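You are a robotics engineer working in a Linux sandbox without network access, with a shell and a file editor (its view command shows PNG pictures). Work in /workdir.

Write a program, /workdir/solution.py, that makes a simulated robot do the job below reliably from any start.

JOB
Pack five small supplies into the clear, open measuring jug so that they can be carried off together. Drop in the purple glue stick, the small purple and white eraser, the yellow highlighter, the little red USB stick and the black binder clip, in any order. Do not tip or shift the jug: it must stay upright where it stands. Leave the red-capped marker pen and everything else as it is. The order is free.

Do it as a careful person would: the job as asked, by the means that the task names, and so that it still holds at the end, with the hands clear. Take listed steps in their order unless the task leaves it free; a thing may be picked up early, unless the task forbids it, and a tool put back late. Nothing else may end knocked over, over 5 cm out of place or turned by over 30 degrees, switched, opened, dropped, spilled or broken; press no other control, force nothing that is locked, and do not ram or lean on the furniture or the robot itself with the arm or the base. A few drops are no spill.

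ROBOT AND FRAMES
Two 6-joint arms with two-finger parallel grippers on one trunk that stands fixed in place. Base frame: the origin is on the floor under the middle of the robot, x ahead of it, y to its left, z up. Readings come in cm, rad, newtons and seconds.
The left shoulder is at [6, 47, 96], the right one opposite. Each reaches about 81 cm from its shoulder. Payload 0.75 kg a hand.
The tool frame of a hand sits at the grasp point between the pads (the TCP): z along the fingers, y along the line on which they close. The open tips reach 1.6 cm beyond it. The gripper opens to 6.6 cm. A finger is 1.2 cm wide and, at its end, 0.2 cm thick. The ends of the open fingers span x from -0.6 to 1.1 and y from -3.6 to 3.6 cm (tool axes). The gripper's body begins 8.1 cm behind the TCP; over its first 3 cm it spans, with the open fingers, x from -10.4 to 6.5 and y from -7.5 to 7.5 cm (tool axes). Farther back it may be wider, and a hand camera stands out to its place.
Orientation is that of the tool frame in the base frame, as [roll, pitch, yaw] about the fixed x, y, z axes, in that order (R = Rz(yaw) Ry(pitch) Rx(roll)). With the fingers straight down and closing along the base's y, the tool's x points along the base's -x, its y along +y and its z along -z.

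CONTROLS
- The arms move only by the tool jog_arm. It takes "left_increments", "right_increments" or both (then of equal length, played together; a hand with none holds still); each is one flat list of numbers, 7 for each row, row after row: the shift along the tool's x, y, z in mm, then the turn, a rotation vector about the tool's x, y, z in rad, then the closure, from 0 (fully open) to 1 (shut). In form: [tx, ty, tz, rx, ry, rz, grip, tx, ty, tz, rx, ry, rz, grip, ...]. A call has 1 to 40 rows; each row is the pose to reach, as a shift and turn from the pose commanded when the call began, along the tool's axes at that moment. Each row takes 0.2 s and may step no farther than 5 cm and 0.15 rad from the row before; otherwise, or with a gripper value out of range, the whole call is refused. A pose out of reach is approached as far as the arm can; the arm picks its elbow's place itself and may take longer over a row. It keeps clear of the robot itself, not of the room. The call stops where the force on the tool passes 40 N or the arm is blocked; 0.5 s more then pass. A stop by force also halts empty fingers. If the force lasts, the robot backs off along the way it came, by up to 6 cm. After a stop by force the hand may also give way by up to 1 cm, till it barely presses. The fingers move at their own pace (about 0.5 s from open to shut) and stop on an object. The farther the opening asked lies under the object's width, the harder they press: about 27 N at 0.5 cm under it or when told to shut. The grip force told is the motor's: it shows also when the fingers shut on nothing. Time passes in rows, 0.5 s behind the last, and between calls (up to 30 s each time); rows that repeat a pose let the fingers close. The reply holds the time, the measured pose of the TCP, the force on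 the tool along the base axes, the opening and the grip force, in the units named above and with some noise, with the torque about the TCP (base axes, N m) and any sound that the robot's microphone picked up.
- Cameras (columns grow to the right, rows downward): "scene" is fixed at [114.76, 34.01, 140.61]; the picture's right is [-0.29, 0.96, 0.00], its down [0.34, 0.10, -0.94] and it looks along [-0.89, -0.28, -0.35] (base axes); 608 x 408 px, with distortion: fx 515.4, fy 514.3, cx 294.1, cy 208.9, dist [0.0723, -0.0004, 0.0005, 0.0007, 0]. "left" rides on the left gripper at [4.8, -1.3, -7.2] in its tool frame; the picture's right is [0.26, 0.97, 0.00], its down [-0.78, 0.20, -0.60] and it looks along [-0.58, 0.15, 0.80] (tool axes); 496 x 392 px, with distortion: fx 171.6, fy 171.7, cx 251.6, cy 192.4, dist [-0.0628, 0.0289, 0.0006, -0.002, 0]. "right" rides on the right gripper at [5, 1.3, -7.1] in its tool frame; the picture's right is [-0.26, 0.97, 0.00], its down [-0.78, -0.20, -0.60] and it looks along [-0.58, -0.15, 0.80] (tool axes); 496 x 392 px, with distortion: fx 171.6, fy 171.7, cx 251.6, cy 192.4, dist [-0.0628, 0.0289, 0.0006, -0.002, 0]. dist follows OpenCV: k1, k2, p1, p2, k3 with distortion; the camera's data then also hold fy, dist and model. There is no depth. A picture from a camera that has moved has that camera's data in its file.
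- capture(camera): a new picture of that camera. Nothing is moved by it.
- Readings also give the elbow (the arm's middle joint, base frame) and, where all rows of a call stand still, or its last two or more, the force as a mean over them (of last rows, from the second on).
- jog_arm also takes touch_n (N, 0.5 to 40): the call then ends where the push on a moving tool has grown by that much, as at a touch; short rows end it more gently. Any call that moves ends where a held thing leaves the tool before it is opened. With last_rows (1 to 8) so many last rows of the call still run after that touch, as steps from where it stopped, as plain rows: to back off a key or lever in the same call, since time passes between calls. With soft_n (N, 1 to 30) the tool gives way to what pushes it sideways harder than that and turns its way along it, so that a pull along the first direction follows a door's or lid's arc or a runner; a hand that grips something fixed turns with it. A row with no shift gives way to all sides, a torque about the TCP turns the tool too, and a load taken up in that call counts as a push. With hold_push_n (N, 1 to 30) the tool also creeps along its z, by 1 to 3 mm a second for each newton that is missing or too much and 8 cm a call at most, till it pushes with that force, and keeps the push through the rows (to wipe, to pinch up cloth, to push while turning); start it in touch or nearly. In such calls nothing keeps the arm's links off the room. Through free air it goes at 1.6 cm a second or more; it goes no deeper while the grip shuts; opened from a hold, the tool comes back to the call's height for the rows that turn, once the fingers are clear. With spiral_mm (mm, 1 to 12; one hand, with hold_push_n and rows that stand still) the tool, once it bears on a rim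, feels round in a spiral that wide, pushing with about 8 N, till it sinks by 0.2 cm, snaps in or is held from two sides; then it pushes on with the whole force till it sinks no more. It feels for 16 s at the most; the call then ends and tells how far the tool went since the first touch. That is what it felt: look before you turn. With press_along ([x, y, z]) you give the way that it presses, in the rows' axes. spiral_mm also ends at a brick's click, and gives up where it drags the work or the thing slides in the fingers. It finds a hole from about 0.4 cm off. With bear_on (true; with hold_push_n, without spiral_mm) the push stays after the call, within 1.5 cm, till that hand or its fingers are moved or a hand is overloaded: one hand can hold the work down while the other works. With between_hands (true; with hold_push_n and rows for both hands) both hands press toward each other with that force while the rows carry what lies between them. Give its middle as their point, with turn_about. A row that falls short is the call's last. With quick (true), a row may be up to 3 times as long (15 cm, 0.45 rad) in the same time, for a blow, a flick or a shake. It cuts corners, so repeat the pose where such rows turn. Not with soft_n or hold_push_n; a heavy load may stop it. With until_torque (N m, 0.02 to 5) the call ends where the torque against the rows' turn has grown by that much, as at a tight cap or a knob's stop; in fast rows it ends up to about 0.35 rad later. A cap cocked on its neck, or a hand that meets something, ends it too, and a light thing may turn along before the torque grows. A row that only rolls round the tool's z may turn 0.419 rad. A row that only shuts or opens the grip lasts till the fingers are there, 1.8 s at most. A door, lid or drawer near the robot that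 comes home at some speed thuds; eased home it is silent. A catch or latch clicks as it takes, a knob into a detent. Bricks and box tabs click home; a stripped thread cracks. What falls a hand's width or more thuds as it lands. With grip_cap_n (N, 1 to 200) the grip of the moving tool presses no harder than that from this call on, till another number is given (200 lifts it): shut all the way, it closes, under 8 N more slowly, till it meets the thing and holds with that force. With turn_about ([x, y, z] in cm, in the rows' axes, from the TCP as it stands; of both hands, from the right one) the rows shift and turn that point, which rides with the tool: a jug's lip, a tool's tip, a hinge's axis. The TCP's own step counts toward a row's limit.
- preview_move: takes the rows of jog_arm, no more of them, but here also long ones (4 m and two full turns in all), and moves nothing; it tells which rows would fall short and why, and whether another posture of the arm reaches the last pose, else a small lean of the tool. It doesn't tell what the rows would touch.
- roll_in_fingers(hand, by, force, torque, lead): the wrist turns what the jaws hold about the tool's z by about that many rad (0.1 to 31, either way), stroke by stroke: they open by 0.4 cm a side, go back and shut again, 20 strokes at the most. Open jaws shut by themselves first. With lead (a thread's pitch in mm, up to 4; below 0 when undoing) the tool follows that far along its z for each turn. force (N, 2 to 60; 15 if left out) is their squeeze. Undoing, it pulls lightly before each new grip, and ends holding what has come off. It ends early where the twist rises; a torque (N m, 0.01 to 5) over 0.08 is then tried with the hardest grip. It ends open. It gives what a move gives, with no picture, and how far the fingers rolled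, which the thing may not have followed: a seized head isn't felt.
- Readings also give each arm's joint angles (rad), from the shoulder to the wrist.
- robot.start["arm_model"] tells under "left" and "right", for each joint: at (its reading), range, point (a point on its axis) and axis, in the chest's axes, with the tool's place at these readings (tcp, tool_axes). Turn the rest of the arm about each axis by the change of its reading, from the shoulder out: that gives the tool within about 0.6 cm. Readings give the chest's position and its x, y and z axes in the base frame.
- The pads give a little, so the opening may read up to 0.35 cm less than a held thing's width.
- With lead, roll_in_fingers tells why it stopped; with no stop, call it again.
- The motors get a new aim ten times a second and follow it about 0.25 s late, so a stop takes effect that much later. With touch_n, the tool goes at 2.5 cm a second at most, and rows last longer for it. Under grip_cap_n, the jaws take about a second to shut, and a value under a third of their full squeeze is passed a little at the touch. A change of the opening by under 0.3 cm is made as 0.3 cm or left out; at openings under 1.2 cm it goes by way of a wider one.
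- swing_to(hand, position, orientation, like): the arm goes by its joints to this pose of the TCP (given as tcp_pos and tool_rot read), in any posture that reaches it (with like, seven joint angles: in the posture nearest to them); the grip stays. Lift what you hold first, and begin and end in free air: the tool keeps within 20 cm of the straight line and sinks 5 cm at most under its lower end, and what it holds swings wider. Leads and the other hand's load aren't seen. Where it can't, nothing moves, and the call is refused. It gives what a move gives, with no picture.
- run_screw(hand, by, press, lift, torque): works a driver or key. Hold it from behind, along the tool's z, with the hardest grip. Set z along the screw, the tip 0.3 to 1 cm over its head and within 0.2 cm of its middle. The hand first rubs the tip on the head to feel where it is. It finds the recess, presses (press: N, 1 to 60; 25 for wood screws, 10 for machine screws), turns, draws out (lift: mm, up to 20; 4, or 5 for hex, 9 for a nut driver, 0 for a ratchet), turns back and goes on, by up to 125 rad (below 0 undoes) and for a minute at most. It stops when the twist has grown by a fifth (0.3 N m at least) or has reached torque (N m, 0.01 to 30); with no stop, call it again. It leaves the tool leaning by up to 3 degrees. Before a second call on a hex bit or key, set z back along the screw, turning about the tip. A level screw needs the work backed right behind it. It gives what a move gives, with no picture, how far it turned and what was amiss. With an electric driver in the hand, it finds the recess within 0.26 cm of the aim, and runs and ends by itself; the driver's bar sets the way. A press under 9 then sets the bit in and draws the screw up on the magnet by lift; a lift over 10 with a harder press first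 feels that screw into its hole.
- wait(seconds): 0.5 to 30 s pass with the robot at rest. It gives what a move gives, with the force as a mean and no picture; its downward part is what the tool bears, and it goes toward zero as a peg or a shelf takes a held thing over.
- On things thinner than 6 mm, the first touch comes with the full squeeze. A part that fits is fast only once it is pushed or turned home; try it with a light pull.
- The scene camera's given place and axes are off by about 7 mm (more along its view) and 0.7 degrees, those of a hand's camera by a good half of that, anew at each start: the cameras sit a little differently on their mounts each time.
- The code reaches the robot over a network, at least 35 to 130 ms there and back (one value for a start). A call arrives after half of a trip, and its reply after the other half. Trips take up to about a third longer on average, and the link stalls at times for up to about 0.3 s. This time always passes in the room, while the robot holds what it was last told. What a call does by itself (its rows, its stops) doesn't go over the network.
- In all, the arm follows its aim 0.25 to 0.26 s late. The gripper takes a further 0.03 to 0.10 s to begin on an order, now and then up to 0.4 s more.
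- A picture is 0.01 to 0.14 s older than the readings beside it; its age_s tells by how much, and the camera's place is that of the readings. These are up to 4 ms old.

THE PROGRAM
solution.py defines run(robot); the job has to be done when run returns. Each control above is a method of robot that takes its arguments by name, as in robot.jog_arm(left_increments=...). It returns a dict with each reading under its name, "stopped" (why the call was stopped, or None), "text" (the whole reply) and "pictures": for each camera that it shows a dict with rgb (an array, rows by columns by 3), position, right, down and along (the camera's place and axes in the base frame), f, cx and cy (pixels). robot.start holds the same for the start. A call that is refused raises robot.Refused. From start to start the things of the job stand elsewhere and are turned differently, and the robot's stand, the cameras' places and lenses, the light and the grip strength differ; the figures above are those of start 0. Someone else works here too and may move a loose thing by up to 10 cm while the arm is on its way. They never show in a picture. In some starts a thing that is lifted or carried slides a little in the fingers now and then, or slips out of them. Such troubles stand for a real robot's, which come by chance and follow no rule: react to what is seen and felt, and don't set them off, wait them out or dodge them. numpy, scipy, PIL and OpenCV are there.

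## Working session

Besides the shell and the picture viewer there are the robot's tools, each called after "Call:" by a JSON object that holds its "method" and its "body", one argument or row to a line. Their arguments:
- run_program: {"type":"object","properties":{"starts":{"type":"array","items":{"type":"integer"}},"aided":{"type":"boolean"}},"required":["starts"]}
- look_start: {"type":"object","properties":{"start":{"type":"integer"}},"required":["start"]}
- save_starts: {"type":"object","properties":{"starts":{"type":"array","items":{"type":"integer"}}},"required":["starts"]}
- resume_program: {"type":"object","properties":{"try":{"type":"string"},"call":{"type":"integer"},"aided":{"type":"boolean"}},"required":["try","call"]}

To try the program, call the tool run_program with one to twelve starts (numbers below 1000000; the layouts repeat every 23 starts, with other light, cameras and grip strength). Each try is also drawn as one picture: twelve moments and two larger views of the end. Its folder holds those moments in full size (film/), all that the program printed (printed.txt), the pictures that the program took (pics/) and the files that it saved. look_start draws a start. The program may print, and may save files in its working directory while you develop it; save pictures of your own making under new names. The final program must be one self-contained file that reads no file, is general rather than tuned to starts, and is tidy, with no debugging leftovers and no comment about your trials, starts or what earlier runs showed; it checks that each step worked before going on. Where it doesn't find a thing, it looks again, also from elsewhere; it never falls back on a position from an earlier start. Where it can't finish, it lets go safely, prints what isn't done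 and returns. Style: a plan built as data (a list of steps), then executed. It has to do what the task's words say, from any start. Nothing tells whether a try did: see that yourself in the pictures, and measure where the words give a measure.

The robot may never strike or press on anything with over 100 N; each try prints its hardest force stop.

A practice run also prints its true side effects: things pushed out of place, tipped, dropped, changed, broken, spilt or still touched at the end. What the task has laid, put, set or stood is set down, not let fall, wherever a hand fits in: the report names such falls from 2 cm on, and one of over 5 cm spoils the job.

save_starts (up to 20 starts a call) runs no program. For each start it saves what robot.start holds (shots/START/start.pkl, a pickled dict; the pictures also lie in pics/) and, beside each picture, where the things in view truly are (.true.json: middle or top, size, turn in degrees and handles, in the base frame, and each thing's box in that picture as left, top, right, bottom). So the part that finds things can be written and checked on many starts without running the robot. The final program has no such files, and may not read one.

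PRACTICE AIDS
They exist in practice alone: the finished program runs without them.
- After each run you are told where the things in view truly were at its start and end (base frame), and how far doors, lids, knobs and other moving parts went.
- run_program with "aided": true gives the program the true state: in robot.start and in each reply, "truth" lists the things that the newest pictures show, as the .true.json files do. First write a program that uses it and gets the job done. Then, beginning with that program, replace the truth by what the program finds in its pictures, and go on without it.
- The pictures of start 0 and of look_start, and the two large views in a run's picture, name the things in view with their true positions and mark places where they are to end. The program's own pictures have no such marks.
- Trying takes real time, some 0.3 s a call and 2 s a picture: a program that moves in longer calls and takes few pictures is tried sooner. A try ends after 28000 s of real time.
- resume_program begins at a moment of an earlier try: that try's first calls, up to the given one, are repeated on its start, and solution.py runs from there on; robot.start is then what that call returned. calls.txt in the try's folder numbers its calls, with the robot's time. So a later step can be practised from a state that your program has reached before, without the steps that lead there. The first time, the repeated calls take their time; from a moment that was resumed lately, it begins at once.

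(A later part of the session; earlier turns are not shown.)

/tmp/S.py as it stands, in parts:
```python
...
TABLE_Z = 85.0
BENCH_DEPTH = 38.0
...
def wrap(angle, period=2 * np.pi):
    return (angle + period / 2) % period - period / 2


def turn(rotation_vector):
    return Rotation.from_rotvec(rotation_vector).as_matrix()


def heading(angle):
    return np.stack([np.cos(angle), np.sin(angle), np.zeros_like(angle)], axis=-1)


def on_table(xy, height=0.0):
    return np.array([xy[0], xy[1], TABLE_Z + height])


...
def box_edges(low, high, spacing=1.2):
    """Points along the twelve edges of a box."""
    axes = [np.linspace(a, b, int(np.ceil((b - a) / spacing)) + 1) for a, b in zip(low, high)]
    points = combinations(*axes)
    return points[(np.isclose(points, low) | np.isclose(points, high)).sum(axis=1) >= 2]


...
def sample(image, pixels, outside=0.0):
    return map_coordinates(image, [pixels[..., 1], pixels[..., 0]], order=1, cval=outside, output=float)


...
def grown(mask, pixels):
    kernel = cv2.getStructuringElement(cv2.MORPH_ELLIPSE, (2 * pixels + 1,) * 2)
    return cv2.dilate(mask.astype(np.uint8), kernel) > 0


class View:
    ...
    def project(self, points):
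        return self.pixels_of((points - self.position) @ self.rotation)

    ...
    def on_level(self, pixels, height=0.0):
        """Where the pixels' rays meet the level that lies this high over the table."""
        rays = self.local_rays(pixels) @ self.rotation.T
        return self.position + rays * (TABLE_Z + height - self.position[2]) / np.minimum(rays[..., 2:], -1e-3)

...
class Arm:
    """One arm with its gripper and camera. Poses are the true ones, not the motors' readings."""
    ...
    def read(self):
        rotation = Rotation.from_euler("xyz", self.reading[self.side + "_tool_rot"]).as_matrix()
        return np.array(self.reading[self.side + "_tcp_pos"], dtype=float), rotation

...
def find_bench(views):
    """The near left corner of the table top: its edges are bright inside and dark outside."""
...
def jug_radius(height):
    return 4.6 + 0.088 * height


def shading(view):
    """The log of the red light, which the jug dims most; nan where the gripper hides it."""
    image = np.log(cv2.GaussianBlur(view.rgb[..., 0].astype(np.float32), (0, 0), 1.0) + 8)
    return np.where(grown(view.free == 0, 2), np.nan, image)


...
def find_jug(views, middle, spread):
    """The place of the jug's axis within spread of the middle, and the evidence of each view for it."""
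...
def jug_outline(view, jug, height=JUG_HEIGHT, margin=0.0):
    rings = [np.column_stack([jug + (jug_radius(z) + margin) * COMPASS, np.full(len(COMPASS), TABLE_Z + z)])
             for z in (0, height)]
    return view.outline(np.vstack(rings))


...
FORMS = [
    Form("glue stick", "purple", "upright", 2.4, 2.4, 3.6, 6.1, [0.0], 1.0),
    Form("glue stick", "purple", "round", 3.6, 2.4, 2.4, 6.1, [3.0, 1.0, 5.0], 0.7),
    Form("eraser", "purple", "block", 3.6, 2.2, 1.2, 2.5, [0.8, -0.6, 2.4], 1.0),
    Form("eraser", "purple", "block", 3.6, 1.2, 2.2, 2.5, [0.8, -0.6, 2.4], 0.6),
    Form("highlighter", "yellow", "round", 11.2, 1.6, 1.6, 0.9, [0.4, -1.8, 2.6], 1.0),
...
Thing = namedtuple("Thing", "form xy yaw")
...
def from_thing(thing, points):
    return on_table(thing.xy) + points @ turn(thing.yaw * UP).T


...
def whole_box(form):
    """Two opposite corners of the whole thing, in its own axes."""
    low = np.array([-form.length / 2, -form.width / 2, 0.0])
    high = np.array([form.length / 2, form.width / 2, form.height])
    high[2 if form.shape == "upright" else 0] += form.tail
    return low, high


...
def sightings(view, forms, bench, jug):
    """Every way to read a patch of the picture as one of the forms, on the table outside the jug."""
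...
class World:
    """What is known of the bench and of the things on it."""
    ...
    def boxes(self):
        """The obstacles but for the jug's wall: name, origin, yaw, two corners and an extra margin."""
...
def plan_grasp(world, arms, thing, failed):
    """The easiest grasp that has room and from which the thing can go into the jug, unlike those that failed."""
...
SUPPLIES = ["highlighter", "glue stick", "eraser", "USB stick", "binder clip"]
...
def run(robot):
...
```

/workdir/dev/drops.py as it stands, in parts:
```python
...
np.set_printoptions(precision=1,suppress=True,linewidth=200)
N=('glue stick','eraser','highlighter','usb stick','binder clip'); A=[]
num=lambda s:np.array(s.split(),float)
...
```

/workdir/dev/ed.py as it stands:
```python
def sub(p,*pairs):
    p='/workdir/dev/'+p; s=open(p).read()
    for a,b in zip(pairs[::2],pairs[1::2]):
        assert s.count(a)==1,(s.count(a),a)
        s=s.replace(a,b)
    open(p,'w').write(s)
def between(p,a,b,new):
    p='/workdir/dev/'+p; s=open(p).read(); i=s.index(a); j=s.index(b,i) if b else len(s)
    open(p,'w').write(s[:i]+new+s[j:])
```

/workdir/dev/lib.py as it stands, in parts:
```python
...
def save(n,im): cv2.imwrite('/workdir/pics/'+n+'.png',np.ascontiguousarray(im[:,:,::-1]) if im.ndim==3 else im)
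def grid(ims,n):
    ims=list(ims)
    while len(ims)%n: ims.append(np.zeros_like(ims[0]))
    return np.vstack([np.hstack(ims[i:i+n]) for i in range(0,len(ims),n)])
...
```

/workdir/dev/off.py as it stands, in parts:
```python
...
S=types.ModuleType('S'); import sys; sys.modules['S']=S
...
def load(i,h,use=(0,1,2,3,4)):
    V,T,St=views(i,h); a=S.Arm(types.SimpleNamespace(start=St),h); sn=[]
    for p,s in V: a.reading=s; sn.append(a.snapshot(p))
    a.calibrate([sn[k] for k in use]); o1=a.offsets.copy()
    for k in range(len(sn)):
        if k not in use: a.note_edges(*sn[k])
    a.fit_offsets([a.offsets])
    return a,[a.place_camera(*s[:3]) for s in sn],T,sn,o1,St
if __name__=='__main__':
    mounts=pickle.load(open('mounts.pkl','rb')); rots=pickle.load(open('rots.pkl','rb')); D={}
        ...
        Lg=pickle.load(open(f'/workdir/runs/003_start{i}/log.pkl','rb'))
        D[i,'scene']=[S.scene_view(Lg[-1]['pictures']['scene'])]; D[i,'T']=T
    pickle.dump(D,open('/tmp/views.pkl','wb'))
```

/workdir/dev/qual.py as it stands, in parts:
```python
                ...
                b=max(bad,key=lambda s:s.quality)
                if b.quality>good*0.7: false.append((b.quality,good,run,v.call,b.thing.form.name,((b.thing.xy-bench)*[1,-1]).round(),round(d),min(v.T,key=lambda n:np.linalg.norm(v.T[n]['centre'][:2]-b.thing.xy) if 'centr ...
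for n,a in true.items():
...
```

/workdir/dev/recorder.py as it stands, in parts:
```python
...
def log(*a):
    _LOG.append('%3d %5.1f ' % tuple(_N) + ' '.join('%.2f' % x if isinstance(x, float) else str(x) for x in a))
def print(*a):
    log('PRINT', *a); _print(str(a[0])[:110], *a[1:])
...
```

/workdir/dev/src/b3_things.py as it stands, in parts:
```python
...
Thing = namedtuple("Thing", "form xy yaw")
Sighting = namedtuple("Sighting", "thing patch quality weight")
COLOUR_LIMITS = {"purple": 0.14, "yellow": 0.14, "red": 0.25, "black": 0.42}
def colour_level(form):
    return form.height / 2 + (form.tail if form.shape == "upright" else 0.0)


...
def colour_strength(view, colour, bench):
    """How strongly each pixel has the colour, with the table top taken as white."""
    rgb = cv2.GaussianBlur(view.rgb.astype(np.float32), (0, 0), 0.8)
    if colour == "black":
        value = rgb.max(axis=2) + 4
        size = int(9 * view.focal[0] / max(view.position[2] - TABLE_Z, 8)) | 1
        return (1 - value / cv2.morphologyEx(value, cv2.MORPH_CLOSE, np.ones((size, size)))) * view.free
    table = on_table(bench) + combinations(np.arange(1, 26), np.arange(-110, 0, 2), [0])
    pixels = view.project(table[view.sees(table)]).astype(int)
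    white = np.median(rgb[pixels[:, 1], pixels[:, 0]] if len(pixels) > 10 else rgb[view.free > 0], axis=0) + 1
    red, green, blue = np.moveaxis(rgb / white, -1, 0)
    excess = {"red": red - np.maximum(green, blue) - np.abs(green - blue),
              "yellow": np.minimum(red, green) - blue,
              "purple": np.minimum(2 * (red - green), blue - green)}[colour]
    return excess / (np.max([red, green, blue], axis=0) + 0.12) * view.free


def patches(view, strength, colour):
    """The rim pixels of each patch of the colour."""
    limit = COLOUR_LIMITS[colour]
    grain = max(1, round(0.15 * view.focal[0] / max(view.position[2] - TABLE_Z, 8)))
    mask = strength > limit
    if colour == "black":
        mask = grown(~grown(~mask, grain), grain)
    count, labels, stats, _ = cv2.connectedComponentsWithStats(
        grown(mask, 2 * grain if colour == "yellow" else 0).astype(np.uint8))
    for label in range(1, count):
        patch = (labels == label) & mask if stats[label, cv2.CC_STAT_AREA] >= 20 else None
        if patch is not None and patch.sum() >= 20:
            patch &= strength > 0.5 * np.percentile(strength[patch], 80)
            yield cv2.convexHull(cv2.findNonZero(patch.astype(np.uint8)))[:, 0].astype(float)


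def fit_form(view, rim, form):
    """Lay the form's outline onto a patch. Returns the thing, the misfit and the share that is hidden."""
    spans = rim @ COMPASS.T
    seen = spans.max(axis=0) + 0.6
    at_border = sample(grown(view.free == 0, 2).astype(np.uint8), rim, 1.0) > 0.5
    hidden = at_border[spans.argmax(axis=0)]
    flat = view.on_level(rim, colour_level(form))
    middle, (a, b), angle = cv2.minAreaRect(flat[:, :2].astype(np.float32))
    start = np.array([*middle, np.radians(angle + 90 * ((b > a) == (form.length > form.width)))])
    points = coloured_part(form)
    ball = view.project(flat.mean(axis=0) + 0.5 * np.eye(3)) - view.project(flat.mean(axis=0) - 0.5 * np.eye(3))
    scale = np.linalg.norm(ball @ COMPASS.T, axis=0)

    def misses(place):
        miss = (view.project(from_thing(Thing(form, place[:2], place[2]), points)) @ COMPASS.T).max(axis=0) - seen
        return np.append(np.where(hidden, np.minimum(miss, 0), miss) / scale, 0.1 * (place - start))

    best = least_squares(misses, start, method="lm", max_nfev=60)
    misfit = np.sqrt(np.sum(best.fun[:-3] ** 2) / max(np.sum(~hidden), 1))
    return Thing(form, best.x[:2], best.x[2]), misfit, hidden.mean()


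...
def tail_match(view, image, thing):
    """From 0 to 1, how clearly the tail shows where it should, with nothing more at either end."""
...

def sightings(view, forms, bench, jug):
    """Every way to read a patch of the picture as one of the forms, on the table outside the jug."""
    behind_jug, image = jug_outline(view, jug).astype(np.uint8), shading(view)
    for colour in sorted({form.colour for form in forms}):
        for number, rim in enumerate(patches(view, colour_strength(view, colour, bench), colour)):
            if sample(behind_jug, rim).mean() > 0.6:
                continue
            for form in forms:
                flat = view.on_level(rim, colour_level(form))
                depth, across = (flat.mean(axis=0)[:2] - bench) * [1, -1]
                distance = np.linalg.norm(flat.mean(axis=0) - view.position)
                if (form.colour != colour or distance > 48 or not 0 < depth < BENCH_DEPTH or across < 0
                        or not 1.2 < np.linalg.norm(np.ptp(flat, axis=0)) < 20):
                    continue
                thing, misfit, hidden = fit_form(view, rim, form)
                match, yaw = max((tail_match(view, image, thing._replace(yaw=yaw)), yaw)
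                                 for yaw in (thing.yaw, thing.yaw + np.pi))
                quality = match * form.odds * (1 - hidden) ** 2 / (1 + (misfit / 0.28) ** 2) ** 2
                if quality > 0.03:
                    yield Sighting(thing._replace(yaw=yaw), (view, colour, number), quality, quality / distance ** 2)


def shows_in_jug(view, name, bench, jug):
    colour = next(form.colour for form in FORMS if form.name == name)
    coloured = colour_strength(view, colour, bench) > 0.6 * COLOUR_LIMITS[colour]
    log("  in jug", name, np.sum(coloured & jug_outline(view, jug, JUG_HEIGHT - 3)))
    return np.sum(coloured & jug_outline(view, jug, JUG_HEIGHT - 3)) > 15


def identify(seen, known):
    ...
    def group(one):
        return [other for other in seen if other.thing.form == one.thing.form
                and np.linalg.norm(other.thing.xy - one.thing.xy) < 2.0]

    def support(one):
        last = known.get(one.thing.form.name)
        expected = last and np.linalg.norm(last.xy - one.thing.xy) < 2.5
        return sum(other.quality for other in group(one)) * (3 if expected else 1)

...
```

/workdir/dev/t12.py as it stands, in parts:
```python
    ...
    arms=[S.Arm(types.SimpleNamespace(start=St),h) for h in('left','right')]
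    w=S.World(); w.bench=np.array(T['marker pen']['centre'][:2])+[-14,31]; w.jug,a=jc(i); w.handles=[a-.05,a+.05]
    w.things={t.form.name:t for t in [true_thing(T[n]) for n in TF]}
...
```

```bash
cd /workdir/dev && grep -E "jug \[|fused|truth meas" ../runs/010_start11/log.txt | cut -c1-100 | paste - - | head -12; cat > jugerr.py <<'E'
import sys,pickle,glob,numpy as np
from off import S
np.set_printoptions(precision=1,suppress=True,linewidth=200)
A=[]
for f in sorted(sum((glob.glob('/tmp/rep/%s.pkl'%a) for a in sys.argv[1:]),[])):
    V=pickle.load(open(f,'rb')); run=f[9:-4]; calls={int(l.split()[0]) for l in open('/workdir/runs/%s/log.txt'%run) if ' jug [' in l and 'truth' not in l}
    for h in('left','right'):
        out=[]
        for v in V:
            if v.call not in calls or v.camera!=h: continue
            t=v.T['measuring jug']; j=(t['centre']-1.4*S.heading(np.radians(t['yaw'])))[:2]
            p,(e,)=S.find_jug([v],j,(1.5,1.5)); out.append('%s%+.1f,%+.1f/%d'%('L' if v.loaded else '',*(p-j),e*100)); A.append([v.loaded,np.linalg.norm(p-j),e])
        print(run[4:],h[0],*out)
A=np.array(A)
for l in(0,1): print(l,np.percentile(A[A[:,0]==l,1],[50,90,97,100]).round(2).tolist(),np.percentile(A[A[:,0]==l,2],[0,5,50]).round(2).tolist())
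E
python jugerr.py '010*'
```

```text
  1   0.0       truth measuring jug [  51.6   -3.6   92.2 -178.     0. ]	 22  29.9 jug [52.79 -3.  ] 0.59 [52.79 -3.  ] 0.59
 22  29.9   fused [52.79 -3.  ]	 24  31.5 jug [53.19 -3.  ] 0.60 [53.19 -3.  ] 0.60
 24  31.5   fused [53.19 -3.  ]	 27  38.8 jug [52.69 -4.1 ] 0.57 [52.69 -4.1 ] 0.57
 27  38.8   fused [52.69 -4.1 ]	 29  40.4 jug [52.99 -4.  ] 0.55 [52.99 -4.  ] 0.55
 29  40.4   fused [52.89 -4.  ]	 46  70.0 jug [53.59 -2.4 ] 0.34 [48.39 -2.2 ] 0.34
 46  70.0   fused [53.69 -2.2 ]	 54  82.5 jug [53.29 -3.9 ] 0.51 [53.29 -3.9 ] 0.51
 54  82.5   fused [52.99 -4.  ]	 67 103.6 jug [53.39 -3.  ] 0.53 [53.39 -3.  ] 0.53
 67 103.6   fused [53.19 -2.9 ]	 76 116.4 jug [53.29 -3.4 ] 0.50 [53.29 -3.4 ] 0.50
 76 116.4   fused [53.19 -3.1 ]	 91 143.2 jug [53.19 -3.4 ] 0.36 [53.19 -3.4 ] 0.36
 91 143.2   fused [53.09 -3.  ]	100 155.1 jug [53.09 -3.4 ] 0.43 [53.79 -5.6 ] 0.49
100 155.1   fused [53.19 -3.1 ]	113 181.5 jug [53.19 -4.  ] 0.52 [53.19 -4.  ] 0.52
113 181.5   fused [53.09 -4.  ]	122 192.6 jug [53.09 -4.  ] 0.51 [53.09 -4.  ] 0.51
start10 l -0.4,-0.1/55 -0.3,-0.7/67 L-0.4,+0.1/60 -0.3,-0.9/56 L-0.2,-0.2/60 -0.2,-0.7/53
start10 r +0.4,-0.8/62 +0.0,-0.6/56 L+0.5,-0.6/23 L+0.5,-1.4/24 L-1.3,+2.0/24 +0.1,-0.3/51 L+0.5,-0.7/41 +0.2,+0.0/50 L+0.4,-1.0/45 +0.2,+0.1/47
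start11 l -0.2,+0.5/59 +0.2,+0.6/59 L+0.2,+0.4/59 +0.3,+0.2/48 L+0.4,+0.0/40 +0.1,+0.2/42
start11 r -0.3,-0.6/56 +0.0,-0.5/54 L-0.1,-0.5/38 +0.3,-0.4/50 L+0.2,-0.4/55 +0.1,-0.5/50 L+0.1,-0.5/51 +0.1,-0.5/51
start2 l -0.3,+0.9/58 +0.1,+0.6/49 L+0.2,+0.3/59 +0.2,+0.7/47 L+0.3,+0.7/50 +0.3,+0.6/45
start2 r -0.4,+0.0/57 +0.0,+0.3/56 L-0.2,-0.1/38 -0.4,+0.0/52 L+0.0,+0.2/51 -0.2,-0.1/48 L-0.1,-0.1/50 +0.0,+0.5/48
start3 l -0.5,-0.1/53 -0.6,-0.6/52 L-0.2,-0.2/55 -0.1,-0.7/58 L-0.2,-0.6/54 -0.3,-0.6/63
start3 r -1.0,+0.3/63 -0.9,+0.7/61 L-0.3,+0.4/50 -0.7,+0.7/58 L-0.7,+0.2/56 -0.5,+0.9/53 L-0.5,+1.0/54 -0.8,+0.9/58
start4 l +0.4,+1.4/62 +0.7,+0.9/55 L+0.6,+0.8/56 +0.5,+0.7/50 L+0.7,+0.9/43 +0.5,+0.7/50
start4 r -0.4,-0.2/67 -0.7,-0.4/59 L-0.3,-0.3/40 -0.5,-0.3/56 L-0.5,-0.2/41 -0.4,+0.1/52 L-0.4,+0.0/54 -0.5,+0.0/54
start5 l -0.4,-0.1/59 -0.2,+0.0/59 L-0.2,-0.1/54 -0.3,-0.2/49 L-0.2,-0.4/50 -0.2,+0.0/54
start5 r -0.3,-1.0/61 +0.0,-0.9/60 L+0.3,-0.8/39 -0.1,-1.0/55 L-0.4,-1.4/48 -0.5,-1.5/49
start7 l -0.4,+0.5/55 -0.1,-0.4/49 L+0.1,+0.1/55 -0.1,-0.3/47 L-0.2,-0.4/39 -0.1,-0.3/50
start7 r -0.4,+0.0/57 -0.7,+0.0/58 L+0.0,+0.1/29 -0.5,+0.1/51 L-0.2,+0.5/52 -0.4,+0.5/49 L-0.3,+0.5/46 -0.7,-0.2/49
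start8 l -0.4,+0.4/57 -0.5,+0.1/56 L-0.2,+0.2/48 -0.1,-0.2/49 L-0.1,-0.1/50 -0.6,+1.6/44
start8 r +0.2,-0.6/63 +0.3,-0.8/51 L+0.3,+1.1/42 +0.1,-0.8/49 L+0.4,-0.8/49 +0.0,-1.1/47 L-0.2,-1.0/47 +0.1,-0.9/49
0 [0.63, 1.04, 1.43, 1.71] [0.43, 0.47, 0.55]
1 [0.51, 1.14, 1.48, 2.39] [0.23, 0.25, 0.5]
```

```bash
cd /workdir/dev && cat t12.py; cat > mc.py <<'E'
# Monte Carlo of planning: jittered layouts, optionally with one thing moved
import sys,pickle,glob,types,time,numpy as np
from off import S
np.set_printoptions(precision=1,suppress=True,linewidth=200)
F={'glue stick':0,'eraser':2,'highlighter':4,'usb stick':5,'marker pen':6,'binder clip':7}
def layouts():
    try: return pickle.load(open('/tmp/lay.pkl','rb'))
    except: pass
    out=[]
    for i in range(12):
        L=pickle.load(open(glob.glob('/workdir/runs/00[89]_start%d/log.pkl'%i)[0],'rb')); T={}
        for n,k,o in L[:30]:
            for t in o.get('truth',[]): T.setdefault(t['name'],t)
        out.append((T,{k:v for k,v in L[0][2].items() if k!='pictures'}))
    pickle.dump(out,open('/tmp/lay.pkl','wb')); return out
def place(form,c,yaw): return S.Thing(form,np.array(c[:2])-(0 if form.shape=='upright' else form.tail/2)*S.heading(np.float64(yaw))[:2],yaw)
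def clearance(w,th):
    P=S.from_thing(th,S.box_edges(*S.whole_box(th.form),0.5)); h=P[:,2]-85
    c=(np.linalg.norm(P[:,:2]-w.jug,axis=1)-S.jug_radius(h)).min(); who='jug'
    for name,o,yaw,lo,hi,m in w.boxes():
        if name in('table',th.form.name): continue
        l=(P-S.on_table(o))@S.turn(yaw*S.UP); d=np.linalg.norm(np.maximum(np.maximum(lo-l,l-hi),0),axis=1).min()
        if d<c: c,who=d,name
    return (c,who) if P[:,0].min()>w.bench[0]+0.3 else (-1,'edge')
def case(seed,moved):
    rng=np.random.default_rng(seed); T,St=LAY[seed%12]; w=S.World(); m=np.array(T['marker pen']['centre'][:2]); w.bench=m+[-14,31]
    J=T['measuring jug']; a=rng.uniform(-np.pi,np.pi); w.jug=np.array(J['centre'][:2])-1.4*S.heading(np.float64(a))[:2]; w.handles=a+np.radians([-6,0,6])
    w.things['marker pen']=place(S.FORMS[6],m,np.pi); cs={}
    for n,k in F.items():
        if k==6: continue
        for _ in range(500):
            c=T[n]['centre'][:2]+rng.uniform(-4,4,2); th=place(S.FORMS[k],c,rng.uniform(-np.pi,np.pi))
            if clearance(w,th)[0]>1.4 and np.linalg.norm(c-J['centre'][:2])>12 and c[0]-w.bench[0]<25.3: break
        w.things[th.form.name]=th; cs[th.form.name]=c
    name=S.SUPPLIES[(seed//12)%5]; th=w.things[name]
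    while moved:
        th=place(th.form,cs[name]+rng.uniform(5,10)*S.heading(np.float64(rng.uniform(0,7)))[:2],w.things[name].yaw+rng.uniform(-.4,.4))
        if clearance(w,th)[0]>0.4: break
    w.things[name]=th
    for n in S.SUPPLIES[:S.SUPPLIES.index(name)]: del w.things[n]; w.packed.append(n)
    return w,[S.Arm(types.SimpleNamespace(start=St),h) for h in('left','right')],th
LAY=layouts()
def one(a):
    seed,moved=a; w,arms,th=case(seed,moved); t=time.time()
    try: g=S.plan_grasp(w,arms,th,[]); return seed,True,time.time()-t
    except S.Setback: return seed,False,time.time()-t
if __name__=='__main__':
    from multiprocessing import Pool
    for moved in(0,1):
        with Pool(2) as p: R=p.map(one,[(s,moved) for s in range(int(sys.argv[1]))])
        bad=[s for s,ok,t in R if not ok]; print('moved',moved,'infeasible',len(bad),'of',len(R),'time',np.percentile([r[2] for r in R],[50,90,100]))
        for s in bad:
            w,arms,th=case(s,moved); print('  ',s,th.form.name,(th.xy-w.bench)*[1,-1],'x %.0f'%th.xy[0],round(np.degrees(S.wrap(th.yaw))),'%.1f %s'%clearance(w,th),'from jug',th.xy-w.jug)
E
OMP_NUM_THREADS=1 python mc.py 300
```

```text
from t4 import *
from t9 import jc
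for i in range(12):
    T=D[i,'T']; St=pickle.load(open(f'/workdir/runs/003_start{i}/log.pkl','rb'))[0]
    arms=[S.Arm(types.SimpleNamespace(start=St),h) for h in('left','right')]
    w=S.World(); w.bench=np.array(T['marker pen']['centre'][:2])+[-14,31]; w.jug,a=jc(i); w.handles=[a-.05,a+.05]
    w.things={t.form.name:t for t in [true_thing(T[n]) for n in TF]}
    for n in S.SUPPLIES:
        t0=time.time()
        try: g=S.plan_grasp(w,arms,w.things[n],[])
        except S.Setback as e: print(i,e,w.things[n].xy,time.time()-t0); continue
        room=w.room(S.approach(g,np.linspace(0,16,9)),S.gripper_points(g.opening),('table',n)).min()
        L=S.load_of(g.thing,g.pose); p,c=S.plan_drop(w,g.arm,L,g.thing.form.width); P=S.carried(p,L)
        eul=Rot.from_matrix(S.orientation(g.pose)@S.FINGERS_DOWN).as_euler('xyz',degrees=True)
        print(i,n[:4],g.arm.side[0],g.pose[:2].round(),'rpy',(eul*[1,-1,1]).round(),'skew %.0f'%np.degrees(S.wrap(np.radians(eul[2])-g.thing.yaw,np.pi)),'op %.1f room %.1f'%(g.opening,room),'| drop z %.1f lean %.0f low %.1f br %.1f c %.1f'%(p[2],np.degrees(np.hypot(*p[3:5])),P[:,2].min()-85,np.linalg.norm((P-P.mean(0))[:,:2],axis=1).max(),c),'%.1fs'%(time.time()-t0))
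        del w.things[n]; w.packed.append(n)
moved 0 infeasible 0 of 300 time [0.2 0.6 1. ]
moved 1 infeasible 7 of 300 time [0.2 0.7 1.6]
   72 glue stick [17.7 61. ] x 48 6 3.7 spout from jug [10. -4.]
   125 highlighter [17.9 62.5] x 48 -120 0.5 jug from jug [ 6.1 -1.5]
   147 eraser [30.8 34.9] x 66 -172 1.5 equipment from jug [19.1 23.6]
   163 USB stick [22.6 76. ] x 53 -43 1.4 equipment from jug [ 11.1 -13.8]
   208 eraser [23.5 55.2] x 53 -145 1.9 jug from jug [10.   4.6]
   243 highlighter [23.2 60.2] x 58 62 0.6 equipment from jug [14.3 -2.1]
   279 USB stick [ 6.5 65.9] x 42 175 1.9 handle from jug [-5.1 -8. ]
```

```bash
cd /workdir/dev && cat > aims.py <<'E'
# quality and error of the target in the aiming views, with the present code
import sys,pickle,glob,re,numpy as np
from off import S
from lib import *
from collections import defaultdict
np.set_printoptions(precision=2,suppress=True,linewidth=200)
R=defaultdict(list); ims=[]
for f in sorted(sum((glob.glob('/tmp/rep/%s.pkl'%a) for a in sys.argv[2:]),[])):
    V=pickle.load(open(f,'rb')); run=f[9:-4]; bench=S.find_bench(V[:10]); want={}; left=0
    for l in open('/workdir/runs/%s/log.txt'%run):
        m=re.match(r' *(\d+) +[\d.]+ (\w[\w ]*) (left|right) \[',l)
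        if m: name,left=m[2],2
        if 'PRINT' in l: left=0
        if ' saw ' in l and left: want[int(l.split()[0])]=name,left; left-=1
    for v in V:
        if v.call not in want: continue
        name,k=want[v.call]; t=v.T['measuring jug']; j=(t['centre']-1.4*S.heading(np.radians(t['yaw'])))[:2]; t=v.T[name.lower()]
        ss=[s for s in S.sightings(v,[f for f in S.FORMS if f.name==name],bench,j) if np.linalg.norm(s.thing.xy-t['centre'][:2])<4.5]
        q,e,dy=0,[np.nan]*2,np.nan
        if ss:
            s=max(ss,key=lambda s:s.quality); q=s.quality; th=s.thing; lo,hi=S.whole_box(th.form); c=S.from_thing(th,(lo+hi)/2)
            e=((c-t['centre'])@S.turn(th.yaw*S.UP))[:2]; dy=0 if th.form.shape=='upright' else np.degrees(S.wrap(th.yaw-np.radians(t['yaw'])+np.pi/2*(name=='binder clip'),np.pi))
        R[name,k].append([q,*e,dy])
        if q<float(sys.argv[1]) or np.hypot(*e)>1.3 or abs(dy)>7:
            print(run,v.call,name,k,'%.2f'%q,np.array(e),'%.0f'%dy,S.FORMS.index(th.form) if ss else '')
            p=v.project(np.array(t['centre'])); im=cv2.resize(cv2.getRectSubPix(np.where(v.free[...,None]>0,v.rgb,v.rgb//2+np.uint8([0,60,0])),(150,150),tuple(map(float,p))),(300,300)); cv2.putText(im,'%s %d %.2f'%(run,v.call,q),(3,290),0,.55,(255,255,0),2); ims.append(im)
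for k,a in sorted(R.items()): a=np.array(a); print(k,len(a),'q',np.percentile(a[:,0],[0,10,50]),'mean',np.nanmean(a[:,1:],0),'sd',np.nanstd(a[:,1:],0))
if ims: save('z',grid(ims[:20],5))
E
python aims.py 0.3 '*'
```

```text
008_start0 109 USB stick 1 0.08 [1.64 0.02] -5 5
009_start1 100 USB stick 2 0.30 [-0.24  0.16] 1 5
009_start10 831 binder clip 1 0.50 [0.3  0.22] 7 7
009_start11 47 highlighter 1 0.29 [ 0.11 -0.25] -2 4
009_start11 844 eraser 2 0.65 [-1.65  0.91] 3 2
009_start11 849 USB stick 2 0.10 [ 0.06 -0.01] -0 5
009_start11 856 USB stick 2 0.21 [ 0.07 -0.01] 0 5
009_start2 111 eraser 2 0.06 [ 2.38 -0.29] -0 2
009_start7 34 highlighter 1 0.17 [0.39 0.24] 2 4
009_start9 142 binder clip 2 0.04 [0.78 1.17] 53 7
010_start10 127 binder clip 1 0.35 [0.34 0.26] 10 7
010_start11 105 USB stick 2 0.11 [ 0.07 -0.02] 0 5
010_start2 36 highlighter 1 0.21 [ 0.   -1.66] -4 4
010_start2 87 eraser 2 0.11 [ 2.4  -0.26] -2 2
010_start2 90 eraser 1 0.16 [ 2.34 -0.54] -2 2
010_start5 89 eraser 2 0.28 [-0.37  0.06] -1 2
010_start5 92 eraser 1 0.29 [-0.51 -0.09] -2 2
010_start5 115 binder clip 1 0.04 [0.67 1.09] 30 7
010_start5 138 binder clip 2 0.20 [-0.24 -0.09] -14 7
('USB stick', 1) 17 q [0.08 0.44 0.63] mean [ 0.17  0.04 -0.81] sd [0.45 0.19 1.36]
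('USB stick', 2) 20 q [0.1  0.2  0.61] mean [ 0.04  0.06 -0.35] sd [0.25 0.2  0.79]
('binder clip', 1) 15 q [0.04 0.35 0.5 ] mean [0.21 0.08 2.56] sd [0.21 0.38 8.51]
('binder clip', 2) 18 q [0.04 0.3  0.66] mean [0.24 0.13 2.75] sd [ 0.25  0.37 12.81]
('eraser', 1) 15 q [0.16 0.32 0.72] mean [ 0.25 -0.17 -0.51] sd [0.73 0.24 0.94]
('eraser', 2) 18 q [0.06 0.22 0.69] mean [ 0.3  -0.05  0.18] sd [0.98 0.41 1.01]
('glue stick', 1) 20 q [0.58 0.6  0.65] mean [-0.05 -0.04  0.  ] sd [0.37 0.18 0.  ]
('glue stick', 2) 21 q [0.5  0.59 0.63] mean [-0.    0.07  0.  ] sd [0.38 0.18 0.  ]
('highlighter', 1) 30 q [0.17 0.31 0.64] mean [ 0.3  -0.1   0.16] sd [0.35 0.35 1.14]
('highlighter', 2) 30 q [0.32 0.34 0.62] mean [ 0.23 -0.05  0.4 ] sd [0.4  0.2  0.92]
```

View /workdir/pics/z.png

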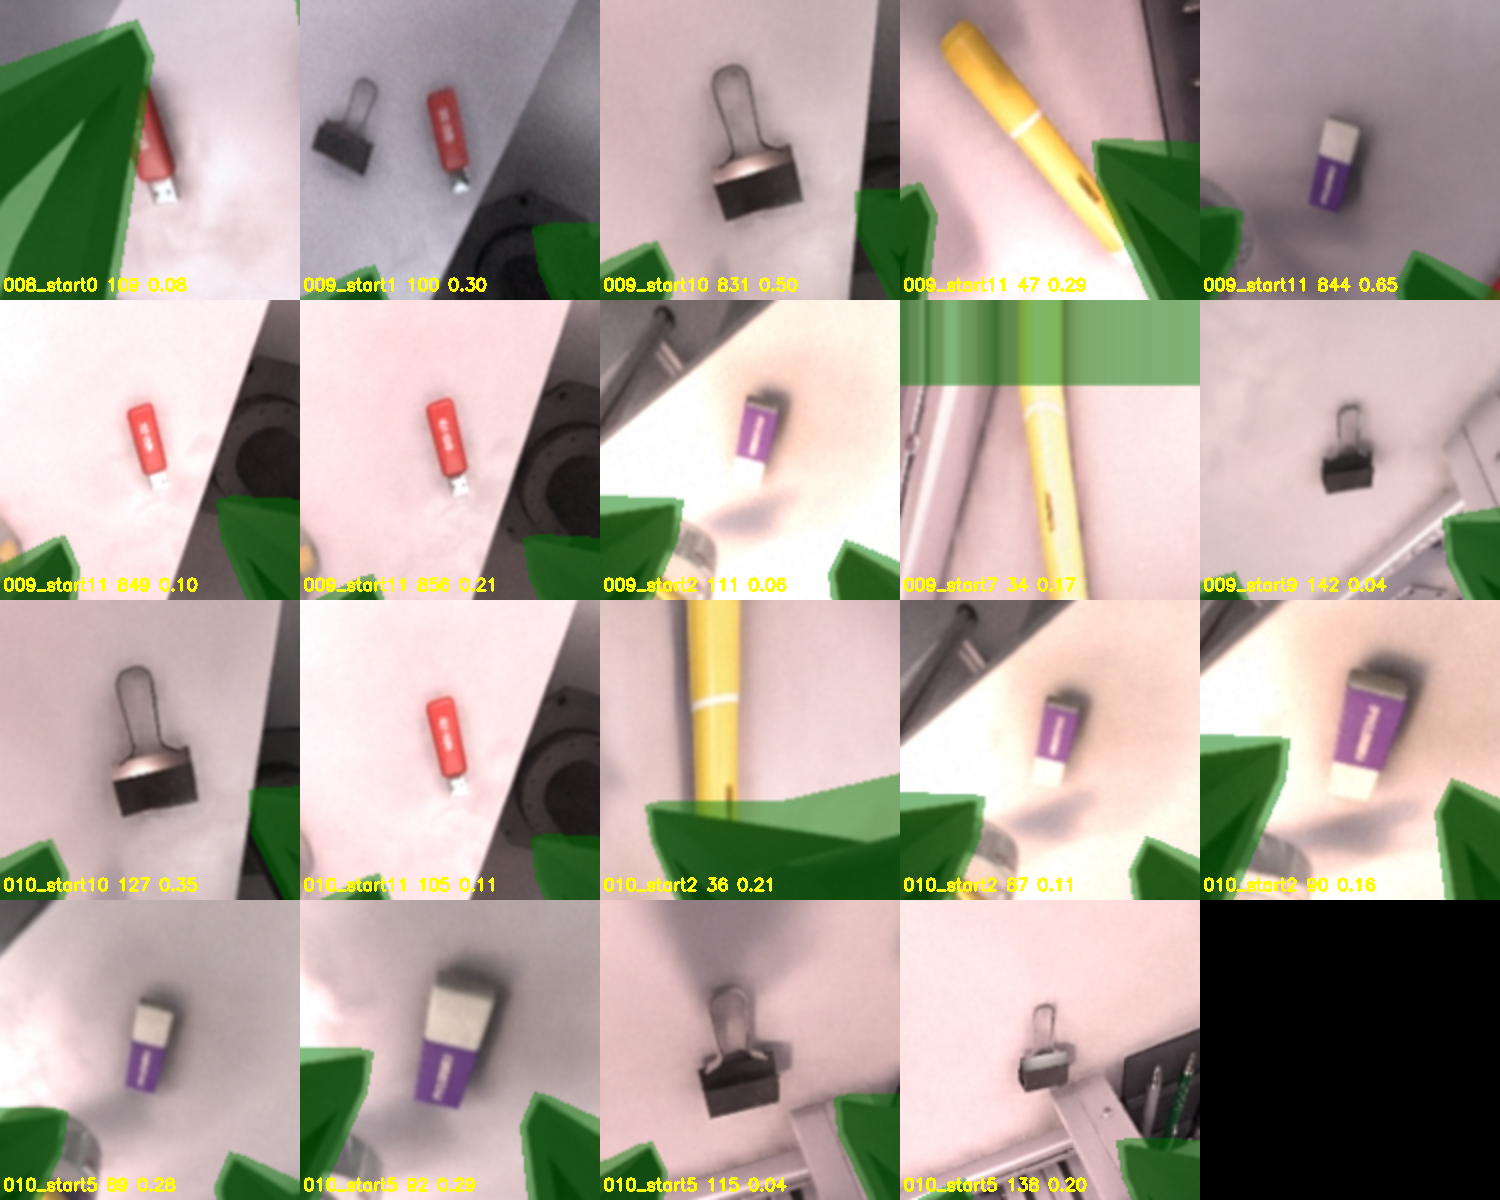

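```bash
cd /workdir/dev && python - <<'E'
from ed import *
between('src/b3_things.py','def patches(','def fit_form(','''def patches(view, strength, colour):
    """For each patch of the colour, its rim pixels; a black one is also cut darker, to part it from shadows."""
    grain = max(1, round(0.15 * view.focal[0] / max(view.position[2] - TABLE_Z, 8)))
    thin = grain if colour == "black" else 0
    mask = grown(~grown(strength <= COLOUR_LIMITS[colour], thin), thin)
    joined = grown(mask, 2 * grain if colour == "yellow" else 0)
    _, labels, stats, _ = cv2.connectedComponentsWithStats(joined.astype(np.uint8))
    for label in np.flatnonzero(stats[1:, cv2.CC_STAT_AREA] >= 20) + 1:
        patch = (labels == label) & mask
        level = np.percentile(strength[patch], 80)
        cuts = [grown(~grown(~patch | (strength < share * level), thin), thin)
                for share in ((0.5, 0.7, 0.82) if colour == "black" else (0.5,))]
        yield [cv2.convexHull(cv2.findNonZero(cut.astype(np.uint8)))[:, 0].astype(float)
               for cut in cuts if cut.sum() >= max(20, 0.3 * patch.sum())]


''')
between('src/b3_things.py','def sightings(','def shows_in_jug(','''def read_patch(view, image, rim, form, bench):
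    """The sighting of a form in a patch, or None if the patch is far off, off the bench or of no such size."""
    flat = view.on_level(rim, colour_level(form))
    depth, across = (flat.mean(axis=0)[:2] - bench) * [1, -1]
    distance = np.linalg.norm(flat.mean(axis=0) - view.position)
    if distance > 48 or not 0 < depth < BENCH_DEPTH or across < 0 or not 1.2 < np.hypot(*np.ptp(flat[:, :2], 0)) < 20:
        return None
    thing, misfit, hidden = fit_form(view, rim, form)
    tail, yaw = max((tail_match(view, image, thing._replace(yaw=yaw)), yaw) for yaw in (thing.yaw, thing.yaw + np.pi))
    fit = form.odds * (1 - hidden) ** 2 / (1 + (misfit / 0.28) ** 2) ** 2
    return Sighting(thing._replace(yaw=yaw), None, fit * (0.5 + 0.5 * tail), fit * tail, fit * tail / distance ** 2)


def sightings(view, forms, bench, jug):
    """Every way to read a patch of the picture as one of the forms, on the table outside the jug."""
    behind_jug, image = jug_outline(view, jug).astype(np.uint8), shading(view)
    for colour in sorted({form.colour for form in forms}):
        for number, rims in enumerate(patches(view, colour_strength(view, colour, bench), colour)):
            rims = [rim for rim in rims if sample(behind_jug, rim).mean() < 0.6]
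            for form in forms:
                readings = [read_patch(view, image, rim, form, bench) for rim in rims if form.colour == colour]
                best = max(filter(None, readings), key=lambda one: one.quality, default=None)
                if best and best.quality > 0.05:
                    yield best._replace(patch=(view, colour, number))


''')
sub('src/b3_things.py','''Sighting = namedtuple("Sighting", "thing patch quality weight")''','''# A patch read as a thing: how well it shows, how it counts against other readings, and how it counts for the place.
Sighting = namedtuple("Sighting", "thing patch quality vote weight")''',
'return sum(other.quality for other in group(one)) * (3 if expected else 1)','return sum(other.vote for other in group(one)) * (2.5 if expected else 1)')
s=open('qual.py').read()
s=s.replace("if b.quality>good*0.7:","if not good:").replace("V[:70]","(V if '010' in f else V[:22])")
open('qual.py','w').write(s)
E
python aims.py 0.35 '*' & python qual.py '*'; wait
```

```text
008_start0 109 USB stick 1 0.12 [1.64 0.02] -5 5
009_start10 831 binder clip 1 0.58 [0.3  0.22] 7 7
009_start11 844 eraser 2 0.67 [-1.65  0.91] 3 2
009_start2 111 eraser 2 0.19 [ 2.38 -0.29] -0 2
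009_start7 34 highlighter 1 0.20 [0.39 0.24] 2 4
009_start9 142 binder clip 2 0.18 [ 2.67 -1.34] 52 7
010_start10 127 binder clip 1 0.55 [0.21 0.24] 8 7
010_start11 156 binder clip 1 0.61 [-0.05 -0.18] -8 7
010_start2 36 highlighter 1 0.26 [ 0.   -1.66] -4 4
010_start2 87 eraser 2 0.23 [ 2.4  -0.26] -2 2
010_start2 90 eraser 1 0.29 [ 2.34 -0.54] -2 2
010_start5 89 eraser 2 0.30 [-0.37  0.06] -1 2
010_start5 92 eraser 1 0.31 [-0.51 -0.09] -2 2
010_start5 115 binder clip 1 0.15 [0.67 1.09] 30 7
010_start5 138 binder clip 2 0.55 [-0.24 -0.09] -14 7
('USB stick', 1) 17 q [0.12 0.59 0.73] mean [ 0.17  0.04 -0.81] sd [0.45 0.19 1.36]
('USB stick', 2) 20 q [0.37 0.43 0.67] mean [ 0.04  0.06 -0.35] sd [0.25 0.2  0.79]
('binder clip', 1) 15 q [0.15 0.54 0.66] mean [0.18 0.05 1.47] sd [0.2  0.38 8.64]
('binder clip', 2) 18 q [0.18 0.55 0.75] mean [0.33 0.   3.02] sd [ 0.61  0.43 12.55]
('eraser', 1) 15 q [0.29 0.34 0.76] mean [ 0.25 -0.17 -0.51] sd [0.73 0.24 0.94]
('eraser', 2) 18 q [0.19 0.28 0.76] mean [ 0.3  -0.05  0.18] sd [0.98 0.41 1.01]
('glue stick', 1) 20 q [0.7  0.73 0.79] mean [-0.05 -0.04  0.  ] sd [0.37 0.18 0.  ]
('glue stick', 2) 21 q [0.61 0.72 0.76] mean [-0.    0.07  0.  ] sd [0.38 0.18 0.  ]
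('highlighter', 1) 30 q [0.2  0.38 0.77] mean [ 0.3  -0.1   0.16] sd [0.35 0.35 1.14]
('highlighter', 2) 30 q [0.39 0.41 0.76] mean [ 0.23 -0.05  0.4 ] sd [0.4  0.2  0.92]
eraser (28, array([0.29, 0.42, 0.76, 0.87])) (122, array([0.15, 0.24, 0.43, 0.73]))
glue stick (17, array([0.72, 0.75, 0.79, 0.82])) (166, array([0.07, 0.42, 0.64, 0.8 ]))
marker pen (34, array([0.12, 0.19, 0.63, 0.75])) (153, array([0.15, 0.39, 0.6 , 0.82]))
binder clip (44, array([0.15, 0.43, 0.61, 0.8 ])) (130, array([0.09, 0.28, 0.56, 0.77]))
USB stick (55, array([0.16, 0.28, 0.59, 0.84])) (158, array([0.11, 0.45, 0.6 , 0.8 ]))
highlighter (60, array([0.38, 0.7 , 0.77, 0.81])) (115, array([0.18, 0.24, 0.59, 0.75]))
347
0.42 0.00 010_start4 22 binder clip [21. 39.] 37 glue stick
0.37 0.00 009_start11 66 binder clip [29. 78.] 38 blank ballpoint pen
0.36 0.00 010_start11 60 binder clip [30. 64.] 41 blank ballpoint pen
0.34 0.00 009_start10 19 binder clip [30. 79.] 41 usb stick
0.34 0.00 009_start4 22 binder clip [20. 39.] 37 glue stick
0.33 0.00 010_start10 19 binder clip [30. 79.] 41 usb stick
0.31 0.00 009_start8 7 binder clip [26. 53.] 46 glue stick
0.30 0.00 008_start0 58 binder clip [25. 58.] 33 glue stick
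0.29 0.00 010_start2 66 binder clip [29. 38.] 33 glue stick
0.29 0.00 009_start11 71 binder clip [29. 34.] 32 glue stick
0.28 0.00 009_start7 38 binder clip [38. 91.] 32 highlighter
0.28 0.00 009_start7 34 binder clip [38. 92.] 27 highlighter
0.28 0.00 009_start11 73 binder clip [31. 63.] 40 blank ballpoint pen
0.27 0.00 010_start3 80 binder clip [21. 36.] 16 eraser
0.27 0.00 010_start8 7 binder clip [26. 53.] 46 glue stick
0.26 0.00 010_start11 58 binder clip [29. 34.] 32 glue stick
0.26 0.00 009_start6 7 binder clip [30. 34.] 42 glue stick
0.26 0.00 009_start4 17 binder clip [37. 92.] 45 highlighter
0.25 0.00 010_start5 124 USB stick [34. 65.] 41 pen tray
0.25 0.00 009_start4 56 binder clip [14. 56.] 39 measuring jug
0.24 0.00 010_start8 54 binder clip [30. 80.] 39 blank ballpoint pen
0.24 0.00 009_start11 17 binder clip [38. 92.] 48 binder clip
0.23 0.00 009_start6 69 binder clip [31. 35.] 32 glue stick
0.23 0.00 010_start4 50 binder clip [33. 54.] 45 pen case
0.23 0.00 009_start3 29 binder clip [ 7. 51.] 32 measuring jug
0.23 0.00 010_start7 77 binder clip [18. 32.] 28 marker pen
0.23 0.00 010_start3 29 binder clip [ 7. 51.] 32 measuring jug
0.22 0.00 010_start4 54 binder clip [14. 56.] 37 measuring jug
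0.22 0.00 010_start11 129 binder clip [33. 54.] 48 blank ballpoint pen
0.22 0.00 010_start2 90 binder clip [ 5. 42.] 15 eraser
```

```bash
cd /workdir/dev && python - <<'E'
from ed import *
between('src/b3_things.py','def patches(','def fit_form(','''def blobs(mask):
    """The connected parts of a mask that are more than specks, the largest first."""
    _, labels, stats, _ = cv2.connectedComponentsWithStats(mask.astype(np.uint8))
    areas = stats[1:, cv2.CC_STAT_AREA]
    return [labels == k + 1 for k in np.argsort(-areas) if areas[k] >= 20]


def patches(view, strength, colour):
    """For each patch of the colour, its rim pixels; a black one is also cut darker, to part it from shadows."""
    grain = max(1, round(0.15 * view.focal[0] / max(view.position[2] - TABLE_Z, 8)))

    def solid(mask):
        return grown(~grown(~mask, grain), grain) if colour == "black" else mask

    coloured = solid(strength > COLOUR_LIMITS[colour])
    for blob in blobs(grown(coloured, 2 * grain if colour == "yellow" else 0)):
        patch = blob & coloured
        share = patch * strength / np.percentile(strength[patch], 80)
        cuts = [share > 0.5]
        if colour == "black":
            cuts += [cut for level in (0.7, 0.85) for cut in blobs(solid(share > level))[:1]]
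        yield [cv2.convexHull(cv2.findNonZero(cut.astype(np.uint8)))[:, 0].astype(float)
               for cut in cuts if cut.sum() >= max(20, 0.4 * patch.sum())]


''')
sub('src/b3_things.py','''    return Sighting(thing._replace(yaw=yaw), None, fit * (0.5 + 0.5 * tail), fit * tail, fit * tail / distance ** 2)''',
'''    quality = fit * np.interp(tail, [0, 1], [0.15 if form.colour == "black" else 0.5, 1])
    return Sighting(thing._replace(yaw=yaw), None, quality, fit * tail, fit * tail / distance ** 2)''',
'''    if colour == "black":
        value = rgb.max(axis=2) + 4
        size = int(9 * view.focal[0] / max(view.position[2] - TABLE_Z, 8)) | 1
        return (1 - value / cv2.morphologyEx(value, cv2.MORPH_CLOSE, np.ones((size, size)))) * view.free
''','',
'''    excess = {"red"''','''    value = np.max([red, green, blue], axis=0)
    if colour == "black":
        size = int(9 * view.focal[0] / max(view.position[2] - TABLE_Z, 8)) | 1
        around = cv2.morphologyEx(value.astype(np.float32), cv2.MORPH_CLOSE, np.ones((size, size)))
        return (around - value - np.maximum(blue - green, 0)) / (around + 0.02) * view.free
    excess = {"red"''',
'excess / (np.max([red, green, blue], axis=0) + 0.12)','excess / (value + 0.12)')
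E
python aims.py 0.35 '*' | grep clip & python qual.py '*' | head -24; wait
```

```text
009_start10 831 binder clip 1 0.52 [0.3  0.22] 7 7
009_start9 142 binder clip 2 0.31 [-0.08 -0.05] -2 7
010_start10 127 binder clip 1 0.56 [0.19 0.21] 7 7
010_start11 156 binder clip 1 0.58 [-0.05 -0.18] -8 7
010_start5 115 binder clip 1 0.07 [0.65 1.11] 29 7
010_start5 135 binder clip 2 0.43 [0.04 0.43] -8 7
010_start5 138 binder clip 2 0.30 [-0.28 -0.03] -11 7
('binder clip', 1) 15 q [0.07 0.43 0.58] mean [0.16 0.07 2.17] sd [0.2  0.37 8.56]
('binder clip', 2) 18 q [0.3  0.39 0.71] mean [ 0.18  0.07 -0.37] sd [0.23 0.26 3.87]
eraser (28, array([0.29, 0.42, 0.76, 0.87])) (122, array([0.15, 0.24, 0.43, 0.73]))
glue stick (17, array([0.72, 0.75, 0.79, 0.82])) (166, array([0.07, 0.42, 0.64, 0.8 ]))
marker pen (34, array([0.12, 0.19, 0.63, 0.75])) (153, array([0.15, 0.39, 0.6 , 0.82]))
binder clip (42, array([0.13, 0.3 , 0.51, 0.76])) (126, array([0.07, 0.21, 0.46, 0.72]))
USB stick (55, array([0.16, 0.28, 0.59, 0.84])) (158, array([0.11, 0.45, 0.6 , 0.8 ]))
highlighter (60, array([0.38, 0.7 , 0.77, 0.81])) (115, array([0.18, 0.24, 0.59, 0.75]))
192
0.25 0.00 010_start5 124 USB stick [34. 65.] 41 pen tray
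0.21 0.00 010_start10 19 binder clip [30. 79.] 41 usb stick
0.20 0.00 009_start5 45 USB stick [34. 67.] 24 pen tray
0.19 0.00 010_start2 24 binder clip [31. 58.] 43 pen tray
0.18 0.00 010_start2 29 binder clip [31. 49.] 47 pen case lid
0.18 0.00 009_start10 19 binder clip [30. 79.] 41 usb stick
0.17 0.00 010_start11 129 binder clip [33. 54.] 48 blank ballpoint pen
0.17 0.00 010_start5 67 USB stick [34. 67.] 44 blank ballpoint pen
0.17 0.00 010_start11 60 binder clip [26. 64.] 39 blank ballpoint pen
0.16 0.00 010_start5 142 binder clip [38. 91.] 49 binder clip
0.16 0.00 010_start8 158 binder clip [38. 91.] 48 blank ballpoint pen
0.15 0.00 009_start8 19 USB stick [34. 66.] 45 pen tray
0.15 0.00 009_start1 32 binder clip [37. 92.] 34 aluminium name plate
0.15 0.00 010_start2 164 binder clip [33. 61.] 46 pen tray
0.15 0.00 009_start9 17 binder clip [37. 92.] 45 binder clip
0.15 0.00 009_start4 56 binder clip [14. 56.] 39 measuring jug
0.15 0.00 010_start11 147 binder clip [32. 40.] 48 top drawer unit drawer
```

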